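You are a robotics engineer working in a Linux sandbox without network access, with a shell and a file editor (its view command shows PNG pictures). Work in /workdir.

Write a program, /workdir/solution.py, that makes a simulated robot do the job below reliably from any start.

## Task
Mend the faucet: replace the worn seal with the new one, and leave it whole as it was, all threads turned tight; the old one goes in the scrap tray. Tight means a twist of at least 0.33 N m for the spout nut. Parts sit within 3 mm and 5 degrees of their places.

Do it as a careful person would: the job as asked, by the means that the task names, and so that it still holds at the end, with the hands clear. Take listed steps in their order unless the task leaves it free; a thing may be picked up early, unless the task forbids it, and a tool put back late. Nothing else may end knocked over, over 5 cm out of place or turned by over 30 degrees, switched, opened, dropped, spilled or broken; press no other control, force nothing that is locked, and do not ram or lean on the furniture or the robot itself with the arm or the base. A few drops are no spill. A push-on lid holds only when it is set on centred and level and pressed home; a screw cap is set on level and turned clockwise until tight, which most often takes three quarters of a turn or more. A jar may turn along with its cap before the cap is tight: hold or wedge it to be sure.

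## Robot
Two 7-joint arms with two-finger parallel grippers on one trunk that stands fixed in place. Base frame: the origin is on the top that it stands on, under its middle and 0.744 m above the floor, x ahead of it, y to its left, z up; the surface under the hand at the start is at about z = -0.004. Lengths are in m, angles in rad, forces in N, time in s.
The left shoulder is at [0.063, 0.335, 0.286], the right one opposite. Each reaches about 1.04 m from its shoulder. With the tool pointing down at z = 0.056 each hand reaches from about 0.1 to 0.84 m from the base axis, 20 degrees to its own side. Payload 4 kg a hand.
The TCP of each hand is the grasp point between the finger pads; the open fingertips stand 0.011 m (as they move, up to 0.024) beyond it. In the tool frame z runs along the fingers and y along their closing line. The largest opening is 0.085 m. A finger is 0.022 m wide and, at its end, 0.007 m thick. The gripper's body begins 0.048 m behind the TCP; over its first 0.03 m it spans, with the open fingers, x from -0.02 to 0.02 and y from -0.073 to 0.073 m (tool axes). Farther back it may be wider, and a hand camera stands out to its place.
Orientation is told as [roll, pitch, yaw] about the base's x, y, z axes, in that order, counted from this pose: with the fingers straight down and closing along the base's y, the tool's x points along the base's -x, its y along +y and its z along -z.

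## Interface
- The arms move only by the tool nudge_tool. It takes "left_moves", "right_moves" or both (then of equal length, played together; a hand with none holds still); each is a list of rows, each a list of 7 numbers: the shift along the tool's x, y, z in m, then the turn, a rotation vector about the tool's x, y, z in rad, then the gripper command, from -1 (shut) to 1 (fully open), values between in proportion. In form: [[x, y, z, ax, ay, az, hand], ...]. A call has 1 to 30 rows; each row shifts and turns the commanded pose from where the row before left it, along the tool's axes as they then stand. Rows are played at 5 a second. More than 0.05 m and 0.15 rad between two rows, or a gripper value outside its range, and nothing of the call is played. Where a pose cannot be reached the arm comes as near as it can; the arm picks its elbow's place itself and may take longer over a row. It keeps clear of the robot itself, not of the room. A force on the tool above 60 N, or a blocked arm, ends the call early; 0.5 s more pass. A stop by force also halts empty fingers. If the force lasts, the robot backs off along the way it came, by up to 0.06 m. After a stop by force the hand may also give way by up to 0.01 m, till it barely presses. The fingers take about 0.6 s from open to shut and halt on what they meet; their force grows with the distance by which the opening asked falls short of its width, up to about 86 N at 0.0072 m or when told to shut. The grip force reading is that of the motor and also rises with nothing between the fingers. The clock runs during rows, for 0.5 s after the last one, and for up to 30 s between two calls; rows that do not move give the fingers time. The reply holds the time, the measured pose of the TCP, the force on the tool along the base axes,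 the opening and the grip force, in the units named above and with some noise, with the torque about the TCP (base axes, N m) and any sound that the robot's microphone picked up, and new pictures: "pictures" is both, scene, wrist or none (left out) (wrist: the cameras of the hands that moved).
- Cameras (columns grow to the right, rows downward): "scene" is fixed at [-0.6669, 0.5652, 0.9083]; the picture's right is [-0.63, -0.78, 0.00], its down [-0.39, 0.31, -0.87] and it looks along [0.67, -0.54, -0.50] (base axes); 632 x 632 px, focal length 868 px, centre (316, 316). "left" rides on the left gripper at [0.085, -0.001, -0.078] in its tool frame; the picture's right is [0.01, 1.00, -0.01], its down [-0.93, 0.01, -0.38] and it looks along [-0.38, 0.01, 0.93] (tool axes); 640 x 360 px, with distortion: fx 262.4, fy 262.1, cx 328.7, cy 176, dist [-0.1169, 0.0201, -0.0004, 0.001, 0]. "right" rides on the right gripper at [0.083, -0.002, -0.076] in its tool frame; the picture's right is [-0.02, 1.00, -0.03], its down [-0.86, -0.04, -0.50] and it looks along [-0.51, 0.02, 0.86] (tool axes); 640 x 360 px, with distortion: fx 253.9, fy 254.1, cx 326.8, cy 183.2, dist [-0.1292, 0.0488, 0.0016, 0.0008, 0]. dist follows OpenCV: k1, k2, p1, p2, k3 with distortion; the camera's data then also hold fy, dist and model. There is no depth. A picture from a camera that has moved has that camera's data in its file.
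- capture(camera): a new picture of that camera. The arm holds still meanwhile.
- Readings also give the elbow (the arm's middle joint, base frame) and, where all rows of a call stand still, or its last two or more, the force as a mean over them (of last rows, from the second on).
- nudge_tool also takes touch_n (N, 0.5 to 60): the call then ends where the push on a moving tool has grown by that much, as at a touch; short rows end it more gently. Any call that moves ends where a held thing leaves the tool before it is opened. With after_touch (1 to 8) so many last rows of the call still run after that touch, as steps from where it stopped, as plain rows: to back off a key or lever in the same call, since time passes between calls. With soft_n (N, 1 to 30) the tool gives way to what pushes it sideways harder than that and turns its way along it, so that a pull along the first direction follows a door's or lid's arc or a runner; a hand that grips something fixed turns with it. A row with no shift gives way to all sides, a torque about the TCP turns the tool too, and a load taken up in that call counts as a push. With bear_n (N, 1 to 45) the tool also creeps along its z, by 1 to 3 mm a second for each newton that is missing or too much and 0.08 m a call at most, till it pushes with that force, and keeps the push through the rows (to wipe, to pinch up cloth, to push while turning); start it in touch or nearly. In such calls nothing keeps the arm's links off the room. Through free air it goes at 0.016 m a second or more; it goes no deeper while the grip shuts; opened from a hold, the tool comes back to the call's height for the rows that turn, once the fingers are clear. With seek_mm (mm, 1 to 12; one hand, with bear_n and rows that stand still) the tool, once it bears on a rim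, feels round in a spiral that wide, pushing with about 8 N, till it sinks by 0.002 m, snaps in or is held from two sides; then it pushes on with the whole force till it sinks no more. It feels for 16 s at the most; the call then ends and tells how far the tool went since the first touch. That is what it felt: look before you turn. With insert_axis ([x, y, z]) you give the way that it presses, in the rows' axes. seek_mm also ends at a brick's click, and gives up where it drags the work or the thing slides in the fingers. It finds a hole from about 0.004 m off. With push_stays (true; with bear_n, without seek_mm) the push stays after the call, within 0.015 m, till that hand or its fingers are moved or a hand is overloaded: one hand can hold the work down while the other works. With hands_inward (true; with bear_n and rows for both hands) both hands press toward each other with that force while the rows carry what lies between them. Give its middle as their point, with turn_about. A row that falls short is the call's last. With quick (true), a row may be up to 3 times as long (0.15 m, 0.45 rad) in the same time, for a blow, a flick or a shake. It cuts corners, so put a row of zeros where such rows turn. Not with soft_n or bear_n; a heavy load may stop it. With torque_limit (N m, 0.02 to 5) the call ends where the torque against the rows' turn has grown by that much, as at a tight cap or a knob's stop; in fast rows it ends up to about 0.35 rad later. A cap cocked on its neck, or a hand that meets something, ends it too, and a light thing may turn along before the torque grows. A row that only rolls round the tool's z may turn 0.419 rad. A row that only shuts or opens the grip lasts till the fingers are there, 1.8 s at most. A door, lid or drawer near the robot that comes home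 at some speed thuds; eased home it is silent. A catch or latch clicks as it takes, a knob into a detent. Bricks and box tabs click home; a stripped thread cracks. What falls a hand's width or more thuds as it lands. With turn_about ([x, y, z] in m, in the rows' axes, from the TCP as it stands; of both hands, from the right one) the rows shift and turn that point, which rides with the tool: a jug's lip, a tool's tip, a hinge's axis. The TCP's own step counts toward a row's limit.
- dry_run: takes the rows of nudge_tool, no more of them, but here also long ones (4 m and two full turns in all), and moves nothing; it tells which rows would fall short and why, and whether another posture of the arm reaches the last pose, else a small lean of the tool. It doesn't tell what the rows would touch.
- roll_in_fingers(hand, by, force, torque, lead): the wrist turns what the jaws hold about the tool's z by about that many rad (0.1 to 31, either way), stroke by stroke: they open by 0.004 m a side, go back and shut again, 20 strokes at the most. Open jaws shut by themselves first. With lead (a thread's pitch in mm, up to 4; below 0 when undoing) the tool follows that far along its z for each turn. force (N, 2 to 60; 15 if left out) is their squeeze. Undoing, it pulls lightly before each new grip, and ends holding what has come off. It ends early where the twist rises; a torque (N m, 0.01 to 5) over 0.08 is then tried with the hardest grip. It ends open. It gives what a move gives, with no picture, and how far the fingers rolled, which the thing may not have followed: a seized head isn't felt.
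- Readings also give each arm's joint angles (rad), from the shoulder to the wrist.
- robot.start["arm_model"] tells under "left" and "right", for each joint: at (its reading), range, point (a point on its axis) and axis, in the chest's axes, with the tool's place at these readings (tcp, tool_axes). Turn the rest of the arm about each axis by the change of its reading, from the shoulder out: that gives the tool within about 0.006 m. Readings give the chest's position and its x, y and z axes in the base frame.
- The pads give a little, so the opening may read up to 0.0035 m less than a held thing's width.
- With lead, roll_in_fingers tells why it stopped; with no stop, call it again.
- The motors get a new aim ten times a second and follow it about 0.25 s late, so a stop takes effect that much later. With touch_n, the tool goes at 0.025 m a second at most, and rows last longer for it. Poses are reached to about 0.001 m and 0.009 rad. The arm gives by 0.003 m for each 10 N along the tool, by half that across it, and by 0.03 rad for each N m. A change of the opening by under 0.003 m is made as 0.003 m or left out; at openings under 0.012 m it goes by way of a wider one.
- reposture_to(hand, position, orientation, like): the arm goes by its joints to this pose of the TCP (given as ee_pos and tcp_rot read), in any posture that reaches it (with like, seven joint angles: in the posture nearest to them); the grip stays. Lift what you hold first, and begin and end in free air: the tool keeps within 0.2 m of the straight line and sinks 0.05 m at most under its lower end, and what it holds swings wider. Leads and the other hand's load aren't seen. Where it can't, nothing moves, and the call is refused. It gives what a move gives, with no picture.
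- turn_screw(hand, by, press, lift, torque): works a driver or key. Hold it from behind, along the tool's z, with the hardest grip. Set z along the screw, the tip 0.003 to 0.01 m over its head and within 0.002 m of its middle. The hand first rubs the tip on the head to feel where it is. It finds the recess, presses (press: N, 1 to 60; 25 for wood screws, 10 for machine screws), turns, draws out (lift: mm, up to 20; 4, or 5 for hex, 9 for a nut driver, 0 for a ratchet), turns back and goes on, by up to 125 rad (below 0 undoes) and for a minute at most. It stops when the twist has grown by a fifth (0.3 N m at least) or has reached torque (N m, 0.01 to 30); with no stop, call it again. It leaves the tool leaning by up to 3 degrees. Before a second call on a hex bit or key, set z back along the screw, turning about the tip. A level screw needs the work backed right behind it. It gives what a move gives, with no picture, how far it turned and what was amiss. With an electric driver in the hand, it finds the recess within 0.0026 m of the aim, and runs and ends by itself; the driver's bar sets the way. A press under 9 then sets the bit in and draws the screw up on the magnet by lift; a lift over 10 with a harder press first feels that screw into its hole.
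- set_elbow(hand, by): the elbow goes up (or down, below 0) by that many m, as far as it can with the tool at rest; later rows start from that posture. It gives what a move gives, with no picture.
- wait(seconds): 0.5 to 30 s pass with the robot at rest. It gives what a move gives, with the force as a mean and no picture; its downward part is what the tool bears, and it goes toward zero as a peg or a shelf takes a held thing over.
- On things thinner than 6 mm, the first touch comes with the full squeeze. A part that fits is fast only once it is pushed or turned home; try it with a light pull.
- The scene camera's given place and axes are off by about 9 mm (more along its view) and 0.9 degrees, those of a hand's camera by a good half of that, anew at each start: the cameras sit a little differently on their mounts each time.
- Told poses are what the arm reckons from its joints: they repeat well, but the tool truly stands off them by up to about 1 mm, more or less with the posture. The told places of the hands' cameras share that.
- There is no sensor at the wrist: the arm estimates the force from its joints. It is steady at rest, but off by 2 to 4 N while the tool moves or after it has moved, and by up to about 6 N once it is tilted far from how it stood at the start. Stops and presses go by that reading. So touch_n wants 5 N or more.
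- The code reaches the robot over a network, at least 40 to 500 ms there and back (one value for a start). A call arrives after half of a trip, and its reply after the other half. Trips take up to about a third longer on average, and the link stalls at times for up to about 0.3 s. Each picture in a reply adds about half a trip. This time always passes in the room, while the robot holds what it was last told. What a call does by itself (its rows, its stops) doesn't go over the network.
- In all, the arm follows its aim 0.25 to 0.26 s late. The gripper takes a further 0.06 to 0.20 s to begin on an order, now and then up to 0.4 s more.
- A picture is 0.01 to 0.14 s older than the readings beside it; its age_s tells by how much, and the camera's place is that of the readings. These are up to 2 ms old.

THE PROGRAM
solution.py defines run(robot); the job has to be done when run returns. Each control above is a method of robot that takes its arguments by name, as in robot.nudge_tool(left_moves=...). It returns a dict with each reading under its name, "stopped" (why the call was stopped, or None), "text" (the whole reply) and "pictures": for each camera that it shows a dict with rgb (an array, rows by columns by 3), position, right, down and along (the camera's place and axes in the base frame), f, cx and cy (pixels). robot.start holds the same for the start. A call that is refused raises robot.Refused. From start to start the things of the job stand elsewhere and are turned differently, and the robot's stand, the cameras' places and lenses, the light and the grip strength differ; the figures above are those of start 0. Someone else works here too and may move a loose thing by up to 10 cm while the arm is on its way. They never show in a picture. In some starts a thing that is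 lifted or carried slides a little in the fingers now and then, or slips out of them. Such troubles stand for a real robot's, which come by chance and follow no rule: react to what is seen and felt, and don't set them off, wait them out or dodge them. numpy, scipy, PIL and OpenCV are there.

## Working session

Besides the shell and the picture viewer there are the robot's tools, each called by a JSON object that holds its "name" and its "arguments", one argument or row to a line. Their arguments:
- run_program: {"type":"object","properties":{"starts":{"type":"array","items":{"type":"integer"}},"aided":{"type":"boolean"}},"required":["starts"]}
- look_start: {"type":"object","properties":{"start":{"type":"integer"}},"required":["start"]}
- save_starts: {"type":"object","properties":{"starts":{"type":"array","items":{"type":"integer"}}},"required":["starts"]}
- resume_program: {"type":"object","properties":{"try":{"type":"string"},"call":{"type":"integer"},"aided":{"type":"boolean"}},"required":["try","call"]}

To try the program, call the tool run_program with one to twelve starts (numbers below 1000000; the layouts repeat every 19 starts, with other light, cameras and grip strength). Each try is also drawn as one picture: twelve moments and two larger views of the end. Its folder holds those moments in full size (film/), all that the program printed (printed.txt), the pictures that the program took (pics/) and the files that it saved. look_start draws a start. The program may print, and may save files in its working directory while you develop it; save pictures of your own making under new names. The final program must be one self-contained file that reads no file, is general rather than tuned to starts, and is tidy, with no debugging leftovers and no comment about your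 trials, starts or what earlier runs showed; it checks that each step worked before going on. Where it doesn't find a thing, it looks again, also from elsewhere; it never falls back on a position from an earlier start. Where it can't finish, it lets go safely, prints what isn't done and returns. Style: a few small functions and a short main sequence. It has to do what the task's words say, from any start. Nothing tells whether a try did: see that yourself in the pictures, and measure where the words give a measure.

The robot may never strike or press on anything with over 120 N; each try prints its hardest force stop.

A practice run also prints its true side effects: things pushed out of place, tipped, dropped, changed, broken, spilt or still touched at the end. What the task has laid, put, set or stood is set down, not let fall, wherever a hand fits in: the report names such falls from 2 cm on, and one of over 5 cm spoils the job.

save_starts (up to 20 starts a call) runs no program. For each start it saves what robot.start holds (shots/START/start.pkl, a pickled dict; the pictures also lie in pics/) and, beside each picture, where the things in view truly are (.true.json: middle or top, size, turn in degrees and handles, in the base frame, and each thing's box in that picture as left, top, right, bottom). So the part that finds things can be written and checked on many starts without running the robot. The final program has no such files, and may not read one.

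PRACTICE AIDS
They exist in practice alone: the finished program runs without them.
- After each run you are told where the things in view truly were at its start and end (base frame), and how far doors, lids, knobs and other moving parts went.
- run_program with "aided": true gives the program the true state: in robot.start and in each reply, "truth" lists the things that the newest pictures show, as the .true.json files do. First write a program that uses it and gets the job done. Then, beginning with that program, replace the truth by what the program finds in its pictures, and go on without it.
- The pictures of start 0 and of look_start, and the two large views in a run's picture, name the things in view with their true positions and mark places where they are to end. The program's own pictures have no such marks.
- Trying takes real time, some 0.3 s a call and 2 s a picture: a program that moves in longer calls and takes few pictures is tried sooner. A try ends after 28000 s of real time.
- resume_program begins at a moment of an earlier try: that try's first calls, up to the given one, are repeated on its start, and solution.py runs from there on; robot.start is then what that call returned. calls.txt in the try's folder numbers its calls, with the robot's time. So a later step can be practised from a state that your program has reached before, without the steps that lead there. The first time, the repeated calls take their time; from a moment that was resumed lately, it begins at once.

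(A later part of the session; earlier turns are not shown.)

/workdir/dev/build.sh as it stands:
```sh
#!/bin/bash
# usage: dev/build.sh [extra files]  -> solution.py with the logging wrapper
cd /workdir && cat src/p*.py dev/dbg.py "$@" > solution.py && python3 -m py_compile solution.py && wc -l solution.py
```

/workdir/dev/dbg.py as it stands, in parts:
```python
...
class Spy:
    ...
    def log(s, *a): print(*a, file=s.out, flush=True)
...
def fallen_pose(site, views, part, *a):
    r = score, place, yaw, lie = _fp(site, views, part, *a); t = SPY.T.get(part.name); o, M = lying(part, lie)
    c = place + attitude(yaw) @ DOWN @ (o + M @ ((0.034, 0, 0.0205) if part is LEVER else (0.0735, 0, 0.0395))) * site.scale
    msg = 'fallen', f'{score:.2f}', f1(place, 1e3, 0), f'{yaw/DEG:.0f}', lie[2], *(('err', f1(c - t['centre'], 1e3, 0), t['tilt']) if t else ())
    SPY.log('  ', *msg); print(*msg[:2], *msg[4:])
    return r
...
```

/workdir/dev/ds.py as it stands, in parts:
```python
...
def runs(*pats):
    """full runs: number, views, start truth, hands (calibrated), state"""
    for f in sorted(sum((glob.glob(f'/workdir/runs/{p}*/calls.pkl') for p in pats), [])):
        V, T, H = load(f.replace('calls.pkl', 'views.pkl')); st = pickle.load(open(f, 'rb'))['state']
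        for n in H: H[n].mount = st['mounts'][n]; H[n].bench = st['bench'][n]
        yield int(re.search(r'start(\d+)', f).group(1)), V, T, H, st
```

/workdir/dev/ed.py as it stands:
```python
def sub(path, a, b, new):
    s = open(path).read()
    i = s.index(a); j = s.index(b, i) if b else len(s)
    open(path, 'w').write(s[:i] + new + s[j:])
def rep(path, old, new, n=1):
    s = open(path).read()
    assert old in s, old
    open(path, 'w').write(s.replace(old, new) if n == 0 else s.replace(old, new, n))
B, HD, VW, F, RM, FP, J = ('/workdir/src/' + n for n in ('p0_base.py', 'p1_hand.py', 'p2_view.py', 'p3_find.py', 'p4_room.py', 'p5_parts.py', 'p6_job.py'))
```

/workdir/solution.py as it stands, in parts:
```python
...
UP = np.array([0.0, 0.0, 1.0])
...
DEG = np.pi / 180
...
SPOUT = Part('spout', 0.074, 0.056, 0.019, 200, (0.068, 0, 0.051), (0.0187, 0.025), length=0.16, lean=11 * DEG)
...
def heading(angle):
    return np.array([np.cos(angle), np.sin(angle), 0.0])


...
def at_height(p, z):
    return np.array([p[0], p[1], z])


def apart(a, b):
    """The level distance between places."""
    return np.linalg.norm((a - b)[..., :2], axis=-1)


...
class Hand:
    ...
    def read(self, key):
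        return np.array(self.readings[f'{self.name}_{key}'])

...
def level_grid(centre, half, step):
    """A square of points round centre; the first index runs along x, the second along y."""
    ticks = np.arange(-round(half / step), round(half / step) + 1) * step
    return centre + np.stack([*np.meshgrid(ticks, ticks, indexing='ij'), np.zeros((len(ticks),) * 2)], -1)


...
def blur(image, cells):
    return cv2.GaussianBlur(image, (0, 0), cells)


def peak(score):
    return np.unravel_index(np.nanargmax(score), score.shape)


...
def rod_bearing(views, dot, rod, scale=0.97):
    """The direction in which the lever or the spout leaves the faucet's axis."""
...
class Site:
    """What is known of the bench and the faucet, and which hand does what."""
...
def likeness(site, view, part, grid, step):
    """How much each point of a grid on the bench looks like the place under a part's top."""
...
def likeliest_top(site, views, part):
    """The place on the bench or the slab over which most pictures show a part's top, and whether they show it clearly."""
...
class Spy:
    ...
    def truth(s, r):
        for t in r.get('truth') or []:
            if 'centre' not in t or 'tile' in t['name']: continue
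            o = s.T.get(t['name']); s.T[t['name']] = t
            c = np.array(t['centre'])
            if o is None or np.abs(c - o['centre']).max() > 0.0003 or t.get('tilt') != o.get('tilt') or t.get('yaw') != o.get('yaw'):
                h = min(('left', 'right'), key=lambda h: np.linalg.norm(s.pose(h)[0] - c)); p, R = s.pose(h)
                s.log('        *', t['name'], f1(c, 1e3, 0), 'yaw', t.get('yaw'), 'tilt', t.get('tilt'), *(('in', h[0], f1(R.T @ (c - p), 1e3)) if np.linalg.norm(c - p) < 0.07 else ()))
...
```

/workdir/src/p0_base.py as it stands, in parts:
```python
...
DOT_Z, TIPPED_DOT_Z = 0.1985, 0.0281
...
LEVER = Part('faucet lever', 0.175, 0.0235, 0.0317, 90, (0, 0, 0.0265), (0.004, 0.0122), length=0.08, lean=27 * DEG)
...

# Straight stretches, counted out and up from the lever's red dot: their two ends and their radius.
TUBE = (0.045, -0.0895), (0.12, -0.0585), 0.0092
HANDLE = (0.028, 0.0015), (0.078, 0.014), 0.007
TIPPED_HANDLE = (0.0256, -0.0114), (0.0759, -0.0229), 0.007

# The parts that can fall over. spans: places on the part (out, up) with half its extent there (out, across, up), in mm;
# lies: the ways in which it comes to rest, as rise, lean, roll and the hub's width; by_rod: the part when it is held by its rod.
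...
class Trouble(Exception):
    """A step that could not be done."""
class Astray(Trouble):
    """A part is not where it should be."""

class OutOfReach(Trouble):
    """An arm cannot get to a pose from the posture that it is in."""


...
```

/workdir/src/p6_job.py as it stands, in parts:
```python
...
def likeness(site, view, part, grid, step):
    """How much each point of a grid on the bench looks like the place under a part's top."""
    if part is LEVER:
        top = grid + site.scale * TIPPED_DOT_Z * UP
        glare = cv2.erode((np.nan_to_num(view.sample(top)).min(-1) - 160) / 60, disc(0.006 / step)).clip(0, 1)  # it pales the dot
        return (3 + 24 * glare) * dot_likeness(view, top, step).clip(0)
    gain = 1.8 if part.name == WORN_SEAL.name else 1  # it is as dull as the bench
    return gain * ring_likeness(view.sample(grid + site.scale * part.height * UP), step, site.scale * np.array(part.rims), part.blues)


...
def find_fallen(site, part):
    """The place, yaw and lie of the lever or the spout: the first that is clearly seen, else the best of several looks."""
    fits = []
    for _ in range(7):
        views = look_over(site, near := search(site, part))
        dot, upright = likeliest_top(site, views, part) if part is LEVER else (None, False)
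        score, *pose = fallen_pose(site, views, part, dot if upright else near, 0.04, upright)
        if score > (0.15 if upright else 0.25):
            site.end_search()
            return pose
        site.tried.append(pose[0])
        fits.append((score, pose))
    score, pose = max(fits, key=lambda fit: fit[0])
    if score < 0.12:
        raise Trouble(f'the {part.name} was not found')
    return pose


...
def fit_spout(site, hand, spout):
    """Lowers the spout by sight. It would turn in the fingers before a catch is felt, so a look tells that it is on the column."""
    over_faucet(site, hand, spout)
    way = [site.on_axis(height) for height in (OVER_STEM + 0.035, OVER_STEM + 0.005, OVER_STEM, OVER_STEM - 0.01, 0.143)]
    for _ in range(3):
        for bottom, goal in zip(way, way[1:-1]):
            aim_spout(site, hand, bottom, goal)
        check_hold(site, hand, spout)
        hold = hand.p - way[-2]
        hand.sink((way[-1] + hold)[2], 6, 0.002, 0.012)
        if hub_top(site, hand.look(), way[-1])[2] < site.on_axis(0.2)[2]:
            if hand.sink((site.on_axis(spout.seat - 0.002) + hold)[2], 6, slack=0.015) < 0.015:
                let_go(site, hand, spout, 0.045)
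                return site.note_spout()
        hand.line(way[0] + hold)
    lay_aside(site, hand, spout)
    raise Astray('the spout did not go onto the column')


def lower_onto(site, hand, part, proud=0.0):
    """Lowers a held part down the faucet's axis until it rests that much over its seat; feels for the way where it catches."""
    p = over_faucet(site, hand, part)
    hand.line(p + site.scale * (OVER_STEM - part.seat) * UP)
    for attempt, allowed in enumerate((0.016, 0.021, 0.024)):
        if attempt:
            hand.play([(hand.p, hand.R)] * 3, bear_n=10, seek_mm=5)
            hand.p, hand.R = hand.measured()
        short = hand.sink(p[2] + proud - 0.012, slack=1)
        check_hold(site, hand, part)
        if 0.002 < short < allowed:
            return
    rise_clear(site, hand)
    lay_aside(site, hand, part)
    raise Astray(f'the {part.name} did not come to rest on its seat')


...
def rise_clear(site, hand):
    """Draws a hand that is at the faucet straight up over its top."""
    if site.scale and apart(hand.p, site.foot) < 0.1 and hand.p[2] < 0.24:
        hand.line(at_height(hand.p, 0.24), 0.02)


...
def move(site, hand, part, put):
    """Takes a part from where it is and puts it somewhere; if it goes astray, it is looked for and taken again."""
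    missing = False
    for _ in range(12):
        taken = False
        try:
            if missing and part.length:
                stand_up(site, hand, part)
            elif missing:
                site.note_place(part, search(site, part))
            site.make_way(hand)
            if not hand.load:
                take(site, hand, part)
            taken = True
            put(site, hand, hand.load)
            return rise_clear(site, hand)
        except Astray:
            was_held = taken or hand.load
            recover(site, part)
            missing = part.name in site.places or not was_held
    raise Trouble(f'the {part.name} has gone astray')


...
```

{"name": "run_program", "arguments": {
  "starts": [1017,266,267,268,269,270],
  "aided": true
}}

```text
start 1017: the program ran to its end; ended at 1858 s after 643 calls; force stops 1, the hardest at 62 N; side effects: none; picture: runs/052_start1017/film.png
truly, at the start (base frame, m): new seal middle [0.227, -0.056, 0.003], turned 86.0 degrees; spout middle [0.594, -0.11, 0.106], turned -25.0 degrees; slip ring middle [0.53, -0.081, 0.126], turned 170.0 degrees; spout nut middle [0.53, -0.081, 0.137], turned 170.0 degrees; trim dome middle [0.53, -0.081, 0.154], turned 170.0 degrees; faucet lever middle [0.525, -0.112, 0.184], turned 170.0 degrees; worn seal middle [0.53, -0.081, 0.065], turned 170.0 degrees; scrap tray top [0.376, 0.137, 0.002], turned -23.0 degrees; leaflet middle [0.47, -0.308, 0.131], turned 169.0 degrees; scrap tray middle [0.376, 0.137, 0.01], turned -23.0 degrees
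truly, at the end (base frame, m): new seal middle [0.53, -0.081, 0.065], turned 147.0 degrees; spout middle [0.595, -0.109, 0.106], turned -24.0 degrees; slip ring middle [0.53, -0.08, 0.126], turned 170.0 degrees; spout nut middle [0.53, -0.081, 0.137], turned 18.0 degrees; trim dome middle [0.53, -0.081, 0.154], turned 175.0 degrees; faucet lever middle [0.525, -0.112, 0.184], turned 170.0 degrees; worn seal middle [0.374, 0.142, 0.007], turned 18.0 degrees; scrap tray top [0.376, 0.137, 0.002], turned -23.0 degrees; leaflet middle [0.47, -0.308, 0.131], turned 169.0 degrees
[270] astray spout: the spout did not go onto the column
fallen 0.21 0 err [-5 0 -1] 10
fallen 0.17 0 err [-21 -0 -1] 10
fallen 0.14 0 err [-20 1 -1] 10
fallen 0.13 180 err [190 -183 -3] 10
fallen 0.15 180 err [192 -182 -3] 10
fallen 0.07 0 err [8 -4 -1] 10
fallen 0.12 0 err [8 -1 -1] 10
fallen 0.11 180 err [4 7 -3] 10
fallen 0.13 180 err [2 -4 -3] 10
fallen 0.12 90 err [189 -185 -12] 10
fallen 0.12 90 err [190 -187 -12] 10
fallen 0.05 180 err [13 -15 -3] 10
fallen 0.10 180 err [32 -4 -3] 10
t=1857.6 lever 0/0d dome 0 nut 0 ring 1 spout 1/1d seal 0

start 266: the program ran to its end; ended at 1789 s after 656 calls; force stops 0; side effects: none; picture: runs/052_start266/film.png
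truly, at the start (base frame, m): new seal middle [0.112, -0.19, 0.001], turned 76.0 degrees; spout middle [0.378, 0.083, 0.109], turned 85.0 degrees; slip ring middle [0.371, 0.01, 0.13], turned -80.0 degrees; spout nut middle [0.371, 0.01, 0.142], turned -80.0 degrees; trim dome middle [0.371, 0.01, 0.159], turned -80.0 degrees; faucet lever middle [0.404, 0.015, 0.191], turned -80.0 degrees; worn seal middle [0.371, 0.01, 0.065], turned -80.0 degrees; scrap tray top [0.465, -0.177, -0.001], turned -86.0 degrees; leaflet middle [0.67, -0.024, 0.135], turned -77.0 degrees; yellow triangle tile middle [0.256, 0.309, 0.002], turned 90.0 degrees
truly, at the end (base frame, m): new seal middle [0.37, 0.01, 0.065], turned 162.0 degrees; spout middle [0.378, 0.083, 0.109], turned 83.0 degrees; slip ring middle [0.37, 0.009, 0.13], turned -81.0 degrees; spout nut middle [0.371, 0.01, 0.142], turned 134.0 degrees; trim dome middle [0.371, 0.01, 0.159], turned -161.0 degrees; faucet lever middle [0.404, 0.015, 0.191], turned -81.0 degrees; worn seal middle [0.462, -0.174, 0.004], turned 105.0 degrees; scrap tray top [0.465, -0.176, -0.001], turned -86.0 degrees; white diamond tile middle [0.368, 0.465, 0.002], turned -70.0 degrees
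[270] astray spout: the spout did not go onto the column
fallen 0.21 0 err [1 1 0] 10
fallen 0.15 0 err [-6 -9 0] 10
fallen 0.13 0 err [-6 -8 0] 10
fallen 0.09 0 err [16 25 0] 10
fallen 0.14 0 err [8 10 0] 10
fallen 0.12 0 err [38 42 0] 10
fallen 0.12 0 err [37 41 0] 10
fallen 0.08 -90 err [-318 -213 -11] 10
fallen 0.07 -90 err [-315 -211 -11] 10
fallen 0.07 90 err [143 -320 -11] 10
fallen 0.08 90 err [141 -318 -11] 10
fallen 0.14 90 err [-166 170 -11] 10
fallen 0.14 90 err [-163 170 -11] 10
[620] astray faucet lever: the lever sits askew
t=1788.7 lever 0/-1d dome 0 nut 0 ring 1 spout 0/-2d seal 1

start 267: the program ran to its end; ended at 1254 s after 516 calls; force stops 0; side effects: none; picture: runs/052_start267/film.png
truly, at the start (base frame, m): new seal middle [0.441, 0.056, 0.001], turned -137.0 degrees; spout middle [0.374, 0.148, 0.102], turned 33.0 degrees; slip ring middle [0.316, 0.11, 0.124], turned -131.0 degrees; spout nut middle [0.315, 0.11, 0.136], turned -57.0 degrees; trim dome middle [0.315, 0.11, 0.151], turned -132.0 degrees; faucet lever middle [0.339, 0.088, 0.181], turned -132.0 degrees; worn seal middle [0.315, 0.11, 0.062], turned -132.0 degrees; scrap tray top [0.241, -0.111, 0.0], turned -146.0 degrees; leaflet middle [0.49, -0.11, 0.135], turned -131.0 degrees; scrap tray middle [0.241, -0.111, 0.009], turned -146.0 degrees
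truly, at the end (base frame, m): new seal middle [0.315, 0.11, 0.062], turned -167.0 degrees; spout middle [0.374, 0.147, 0.104], turned 33.0 degrees; slip ring middle [0.315, 0.109, 0.124], turned -136.0 degrees; spout nut middle [0.315, 0.11, 0.134], turned 166.0 degrees; trim dome middle [0.315, 0.11, 0.151], turned -133.0 degrees; faucet lever middle [0.34, 0.089, 0.181], turned -130.0 degrees; worn seal middle [0.244, -0.114, 0.005], turned 163.0 degrees; scrap tray top [0.242, -0.113, 0.0], turned -146.0 degrees
[478] astray faucet lever: the lever sits askew
t=1254.1 lever 1/2d dome 0 nut 2 ring 1 spout 2/0d seal 0

start 268: the program ran to its end; ended at 1688 s after 603 calls; force stops 0; side effects: none; picture: runs/052_start268/film.png
truly, at the start (base frame, m): new seal middle [0.514, -0.367, 0.0], turned 151.0 degrees; spout middle [0.325, 0.054, 0.107], turned 70.0 degrees; slip ring middle [0.3, -0.014, 0.127], turned -95.0 degrees; spout nut middle [0.3, -0.014, 0.139], turned -95.0 degrees; trim dome middle [0.3, -0.014, 0.156], turned -95.0 degrees; faucet lever middle [0.333, -0.017, 0.187], turned -95.0 degrees; worn seal middle [0.3, -0.014, 0.064], turned -95.0 degrees; leaflet middle [0.52, -0.089, 0.13], turned -93.0 degrees
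truly, at the end (base frame, m): new seal middle [0.3, -0.014, 0.064], turned 75.0 degrees; spout middle [0.325, 0.054, 0.107], turned 69.0 degrees; slip ring middle [0.299, -0.014, 0.127], turned -95.0 degrees; spout nut middle [0.3, -0.014, 0.139], turned -145.0 degrees; trim dome middle [0.3, -0.014, 0.156], turned -96.0 degrees; faucet lever middle [0.333, -0.017, 0.187], turned -96.0 degrees; worn seal middle [0.127, -0.193, 0.005], turned 148.0 degrees; scrap tray top [0.129, -0.191, 0.0], turned -86.0 degrees
[259] astray spout: the spout did not go onto the column
fallen 0.15 0 err [-6 -15 -1] 10
fallen 0.16 0 err [-1 -2 -1] 10
fallen 0.11 0 err [11 10 -1] 10
fallen 0.12 0 err [8 10 -1] 10
fallen 0.07 0 err [-14 -25 -1] 10
fallen 0.09 0 err [-15 -29 -1] 10
fallen 0.09 0 err [4 8 -1] 10
fallen 0.11 0 err [6 6 -1] 10
fallen 0.05 90 err [136 -43 -12] 10
fallen 0.05 90 err [135 -40 -12] 10
fallen 0.12 0 err [-182 381 -1] 10
fallen 0.10 0 err [-185 382 -1] 10
t=1688.2 lever 0/-1d dome 0 nut 0 ring 1 spout 0/-1d seal 0

start 269: the program ran to its end; ended at 1679 s after 622 calls; force stops 0; side effects: none; picture: runs/052_start269/film.png
truly, at the start (base frame, m): new seal middle [0.174, -0.251, -0.002], turned 78.0 degrees; spout middle [0.378, 0.226, 0.103], turned 61.0 degrees; slip ring middle [0.344, 0.163, 0.123], turned -104.0 degrees; spout nut middle [0.344, 0.163, 0.134], turned -104.0 degrees; trim dome middle [0.344, 0.163, 0.151], turned -104.0 degrees; faucet lever middle [0.376, 0.155, 0.182], turned -104.0 degrees; worn seal middle [0.344, 0.163, 0.06], turned -104.0 degrees; scrap tray top [0.32, -0.035, -0.003], turned -11.0 degrees; leaflet middle [0.555, 0.009, 0.13], turned -95.0 degrees
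truly, at the end (base frame, m): new seal middle [0.344, 0.163, 0.06], turned -116.0 degrees; spout middle [0.379, 0.225, 0.102], turned 60.0 degrees; slip ring middle [0.343, 0.163, 0.123], turned -108.0 degrees; spout nut middle [0.344, 0.163, 0.134], turned -16.0 degrees; trim dome middle [0.344, 0.163, 0.151], turned -105.0 degrees; faucet lever middle [0.375, 0.155, 0.182], turned -105.0 degrees; worn seal middle [0.32, -0.034, 0.002], turned 135.0 degrees; scrap tray top [0.32, -0.035, -0.003], turned -11.0 degrees
[256] astray spout: the spout did not go onto the column
fallen 0.16 0 err [3 -2 -1] 10
fallen 0.14 0 err [11 -9 -1] 10
fallen 0.11 0 err [15 -8 -1] 10
fallen 0.13 0 err [-8 12 -1] 10
fallen 0.12 0 err [-11 10 -1] 10
fallen 0.09 0 err [-6 -1 -1] 10
fallen 0.13 0 err [-6 2 -1] 10
fallen 0.09 0 err [-0 -2 -1] 10
fallen 0.10 0 err [3 -1 -1] 10
fallen 0.06 180 err [-13 16 -2] 10
fallen 0.09 0 err [-17 9 -1] 10
fallen 0.07 0 err [19 179 -1] 10
fallen 0.06 0 err [18 184 -1] 10
t=1679.2 lever 1/-1d dome 0 nut 0 ring 1 spout 2/-1d seal 0

start 270: the program ran to its end; ended at 1167 s after 458 calls; force stops 0; side effects: none; picture: runs/052_start270/film.png
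truly, at the start (base frame, m): new seal middle [0.005, -0.085, -0.003], turned 62.0 degrees; spout middle [0.294, -0.101, 0.097], turned 66.0 degrees; slip ring middle [0.266, -0.163, 0.117], turned -99.0 degrees; spout nut middle [0.266, -0.163, 0.128], turned -99.0 degrees; trim dome middle [0.266, -0.163, 0.144], turned -99.0 degrees; faucet lever middle [0.297, -0.168, 0.174], turned -99.0 degrees; worn seal middle [0.266, -0.163, 0.057], turned -99.0 degrees; scrap tray top [0.264, -0.306, -0.004], turned 88.0 degrees; book winter cooking middle [0.403, -0.643, 0.092], turned -59.0 degrees; leaflet middle [0.521, -0.244, 0.118], turned -105.0 degrees
truly, at the end (base frame, m): new seal middle [0.265, -0.163, 0.057], turned 79.0 degrees; spout middle [0.295, -0.101, 0.097], turned 64.0 degrees; slip ring middle [0.265, -0.164, 0.117], turned -104.0 degrees; spout nut middle [0.266, -0.163, 0.128], turned 72.0 degrees; trim dome middle [0.266, -0.163, 0.144], turned -99.0 degrees; faucet lever middle [0.297, -0.168, 0.174], turned -99.0 degrees; worn seal middle [0.265, -0.306, 0.0], turned 128.0 degrees; scrap tray top [0.264, -0.306, -0.004], turned 88.0 degrees; book winter cooking middle [0.403, -0.643, 0.092], turned -59.0 degrees
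t=1166.5 lever 0/0d dome 0 nut 0 ring 1 spout 1/-2d seal 1
```

```bash
cd /workdir && cp old/solution_050.py solution.py && grep -h "sighted.*spout " runs/052_*/log.txt | grep -v nut; cat > dev/t40.py <<'P'
exec(open('/workdir/dev/ds.py').read())
TT=(0.0402,-0.0292),(0.1197,-0.0131),0.0092
for n,V,T,H,st in runs('03[4-9]','052'):
    if st['scale'] is None: continue
    s=st['scale']; site=Site.__new__(Site); site.scale=s; site.foot=st['foot']; site.facing=st['yaws']['faucet lever']; site.tried=[]
    for i,v in enumerate(V):
        t=v.truth.get('spout')
        if not t or t['centre'][2]>0.05 or not v.tag.endswith(':spout'): continue
        site.places={k:(np.array(o['centre']),0) for k,o in v.truth.items() if k in('slip ring','spout nut','trim dome','new seal','worn seal') and 'centre' in o}
        if 'pick_up' in v.tag:
            g=level_grid(at_height(t['centre'],site.foot[2]),0.12,0.0005); sc=likeness(site,v,SPOUT,g,0.0005)*(apart(g,np.array(t['centre']))<0.085); b=g[peak(blur(sc,2))]
            y=rod_bearing([v],b+s*0.06*UP,TT)
            print(n,i,'sight %.2f'%sc.max(),'yaw err %.1f'%((y/DEG-t['yaw']+90)%180-90),'dir',round(heading(y)@(t['centre']-b),3))
        elif 'look_round' in v.tag and all(w.tag==v.tag for w in V[i:i+4]) and V[i-1].tag!=v.tag:
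            top,clear=likeliest_top(site,V[i:i+4],SPOUT)
            if clear or n<260 and n!=1017: print('    ',n,i,v.tag[-40:],'tilt',t['tilt'],clear,round(apart(top,np.array(t['centre'])),3))
P
python3 dev/t40.py
```

```text
   sighted False spout [190.0 -170.0 -2.4] 120.0 err [-5.1 8.9]
   sighted True spout [193.5 -182.0 -2.4] 120.0 err [-1.6 -3.1]
   sighted True spout [570.0 302.0 -4.7] 70.0 err [-0.6 -1.8]
   sighted True spout [490.0 201.0 -5.1] 70.0 err [-2.1 -1.2]
   sighted True spout [364.0 -157.0 -7.5] 250.0 err [3.5 0.1]
     137 40 look_round/look:spout tilt 173 False 0.072
     139 40 look_round/look:spout tilt 12 True 0.069
     141 40 look_round/look:spout tilt 90 False 0.287
     142 40 look_round/look:spout tilt 10 True 0.069
     143 40 look_round/look:spout tilt 90 False 1.042
     151 40 look_round/look:spout tilt 90 False 0.171
     135 67 d_up/search/search/look_round/look:spout tilt 90 False 0.631
     135 71 stand_up/look_round/look:spout tilt 90 False 0.063
     136 33 d_up/search/search/look_round/look:spout tilt 90 False 0.398
     136 37 stand_up/look_round/look:spout tilt 90 False 0.381
136 41 sight 0.53 yaw err 0.0 dir 0.069
     137 33 d_up/search/search/look_round/look:spout tilt 90 False 0.462
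     137 37 stand_up/look_round/look:spout tilt 90 False 0.456
137 41 sight 0.63 yaw err 3.2 dir 0.066
     141 33 d_up/search/search/look_round/look:spout tilt 90 False 0.216
     141 37 stand_up/look_round/look:spout tilt 90 False 0.428
141 41 sight 0.60 yaw err -1.2 dir 0.069
     147 41 d_up/search/search/look_round/look:spout tilt 90 False 0.392
     147 45 stand_up/look_round/look:spout tilt 90 False 0.161
147 49 sight 0.63 yaw err -0.5 dir 0.071
     1017 39 h/search/look_over/look_round/look:spout tilt 10 True 0.067
     1017 43 d_fallen/look_over/look_round/look:spout tilt 10 True 0.067
     1017 51 d_fallen/look_over/look_round/look:spout tilt 10 True 0.067
     1017 55 h/search/look_over/look_round/look:spout tilt 10 True 0.067
     1017 59 d_fallen/look_over/look_round/look:spout tilt 10 True 0.067
     1017 67 d_fallen/look_over/look_round/look:spout tilt 10 True 0.067
     1017 71 h/search/look_over/look_round/look:spout tilt 10 True 0.068
     1017 75 d_fallen/look_over/look_round/look:spout tilt 10 True 0.067
     1017 79 h/search/look_over/look_round/look:spout tilt 10 True 0.067
     1017 83 d_fallen/look_over/look_round/look:spout tilt 10 True 0.067
     1017 91 d_fallen/look_over/look_round/look:spout tilt 10 True 0.067
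1017 95 sight 0.41 yaw err 4.2 dir 0.068
1017 96 sight 0.45 yaw err 3.0 dir 0.068
     266 39 h/search/look_over/look_round/look:spout tilt 10 True 0.07
     266 43 d_fallen/look_over/look_round/look:spout tilt 10 True 0.07
     266 47 h/search/look_over/look_round/look:spout tilt 10 True 0.07
     266 51 d_fallen/look_over/look_round/look:spout tilt 10 True 0.07
     266 59 d_fallen/look_over/look_round/look:spout tilt 10 True 0.07
     266 63 h/search/look_over/look_round/look:spout tilt 10 True 0.07
     266 67 d_fallen/look_over/look_round/look:spout tilt 10 True 0.07
266 95 sight 0.66 yaw err 0.8 dir 0.071
     268 39 h/search/look_over/look_round/look:spout tilt 10 True 0.068
     268 43 d_fallen/look_over/look_round/look:spout tilt 10 True 0.067
     268 47 h/search/look_over/look_round/look:spout tilt 10 True 0.068
     268 51 d_fallen/look_over/look_round/look:spout tilt 10 True 0.067
     268 55 h/search/look_over/look_round/look:spout tilt 10 True 0.068
     268 59 d_fallen/look_over/look_round/look:spout tilt 10 True 0.067
     268 67 d_fallen/look_over/look_round/look:spout tilt 10 True 0.067
     268 71 h/search/look_over/look_round/look:spout tilt 10 True 0.069
     268 75 d_fallen/look_over/look_round/look:spout tilt 10 True 0.067
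     268 79 h/search/look_over/look_round/look:spout tilt 10 True 0.068
     268 83 d_fallen/look_over/look_round/look:spout tilt 10 True 0.066
268 95 sight 0.59 yaw err -0.8 dir 0.07
     269 39 h/search/look_over/look_round/look:spout tilt 10 True 0.068
     269 43 d_fallen/look_over/look_round/look:spout tilt 10 True 0.067
     269 47 h/search/look_over/look_round/look:spout tilt 10 True 0.068
     269 51 d_fallen/look_over/look_round/look:spout tilt 10 True 0.068
     269 55 h/search/look_over/look_round/look:spout tilt 10 True 0.067
     269 59 d_fallen/look_over/look_round/look:spout tilt 10 True 0.068
     269 63 h/search/look_over/look_round/look:spout tilt 10 True 0.068
     269 67 d_fallen/look_over/look_round/look:spout tilt 10 True 0.067
     269 75 d_fallen/look_over/look_round/look:spout tilt 10 True 0.068
     269 79 h/search/look_over/look_round/look:spout tilt 10 True 0.067
     269 83 d_fallen/look_over/look_round/look:spout tilt 10 True 0.068
269 95 sight 0.64 yaw err -1.5 dir 0.069
```

```bash
cd /workdir && python3 - <<'P'
exec(open('dev/ed.py').read())
rep(B,'''class OutOfReach(Trouble):''','''class Misfit(Trouble):
    """A part did not go on as it was held, and has been laid aside."""


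class OutOfReach(Trouble):''')
rep(J,"raise Astray('the spout did not go onto the column')","raise Misfit('the spout did not go onto the column')")
rep(J,"raise Astray(f'the {part.name} did not come to rest on its seat')","raise Misfit(f'the {part.name} did not come to rest on its seat')")
rep(J,'''            return rise_clear(site, hand)
        except Astray:''','''            return rise_clear(site, hand)
        except Misfit:
            missing = False
        except Astray:''')
rep(J,"raise Trouble(f'the {part.name} has gone astray')","raise Trouble(f'the {part.name} could not be brought to its place')")
rep(J,'''        dot, upright = likeliest_top(site, views, part) if part is LEVER else (None, False)
        score, *pose = fallen_pose(site, views, part, dot if upright else near, 0.04, upright)
        if score > (0.15 if upright else 0.25):''','''        top, clear = likeliest_top(site, views, part)
        score, *pose = fallen_pose(site, views, part, top if clear else near, 0.04, clear and part is LEVER)
        if score > (0.14 if clear else 0.25):''')
rep(J,'''    if part is LEVER:
        yaw = rod_bearing([view], grid[best] + site.scale * TIPPED_DOT_Z * UP, TIPPED_HANDLE)
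''','''    if part is LEVER:
        yaw = rod_bearing([view], grid[best] + site.scale * TIPPED_DOT_Z * UP, TIPPED_HANDLE)
    elif part is SPOUT:
        yaw = rod_bearing([view], grid[best], TIPPED_TUBE)
''')
rep(B,"# Straight stretches, counted out and up from the lever's red dot: their two ends and their radius.","# Straight stretches, counted out and up from the lever's red dot (the last from the bench): their two ends and their radius.")
rep(B,"TIPPED_HANDLE = (0.0256, -0.0114), (0.0759, -0.0229), 0.007\n","TIPPED_HANDLE = (0.0256, -0.0114), (0.0759, -0.0229), 0.007\nTIPPED_TUBE = (0.04, 0.031), (0.12, 0.047), 0.0092\n")
s=open('dev/dbg.py').read()
s+='''_mi = Misfit.__init__
def _misfit(self, why):
    print(f'[{SPY.n}] misfit', why); SPY.log('   MISFIT', why); _mi(self, why)
Misfit.__init__ = _misfit
'''
open('dev/dbg.py','w').write(s)
P
cat > dev/e24.py <<'P'
_aim = aim_spout; AIMS = []
def aim_spout(site, hand, bottom, goal):
    AIMS.append(1)
    _aim(site, hand, bottom, goal + (len(AIMS) <= 9 and round(site.scale * 1e4) % 3 == 0) * 0.006 * heading(site.foot[0] * 1000))
P
dev/build.sh dev/e24.py; cat dev/t24.py
```

```text
1535 solution.py
exec(open('/workdir/dev/ds.py').read())
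for f in sorted(sum((glob.glob(f'/workdir/runs/{p}*/calls.pkl') for p in sys.argv[1:]), [])):
    D=pickle.load(open(f,'rb')); st=D['state']; T0=D['T0']; n=int(re.search(r'start(\d+)',f).group(1))
    ax=np.array(T0['trim dome']['centre']); m0=np.array(T0['spout']['centre']); b0=bearing(m0-ax); u=heading(b0); w=heading(b0+np.pi/2)
    cur=m0; seq={}; ring=np.array(T0['slip ring']['centre'])
    for c in D['calls']:
        for t in c['reply'].get('truth') or []:
            if t['name']=='spout': cur=np.array(t['centre'])
        for key in 'fit_spout/let_go/line','screw_on/new_grip','steady_spout/jaws','screw_on/tighten','screw_on/let_go/line':
            if key in c['tag']: seq[key]=(cur-m0)
        if 'steady_spout/jaws' in c['tag']: hp=np.array(c['reply'][c['hand']+'_ee_pos']); g=c['reply'][c['hand']+'_finger_gap']; a=np.array(c['reply'][c['hand']+'_tcp_rot']); ff=c['reply'][c['hand']+'_finger_force']; h=c['hand'][0]
    print('%d L%2d est-true %4.1f sp-lv %.1f foot %4.1f hand %s %4.1f gap %.1f ff %2.0f roll %3.0f'%(n,n%19,wrap(st['yaws']['spout']-b0)/DEG,wrap(st['yaws']['spout']-(T0['faucet lever']['yaw']+90)*DEG)/DEG,(st['foot']-ax)@w*1e3,h,(hp-ax)@w*1e3,g*1e3-19*st['scale'],ff,a[0]/DEG),'| tang',' '.join('%4.1f'%(d@w*1e3) for d in seq.values()),'| end %4.1f rad %4.1f z %4.1f'%((cur-m0)@w*1e3,(cur-m0)@u*1e3,(cur-m0)[2]*1e3))
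```

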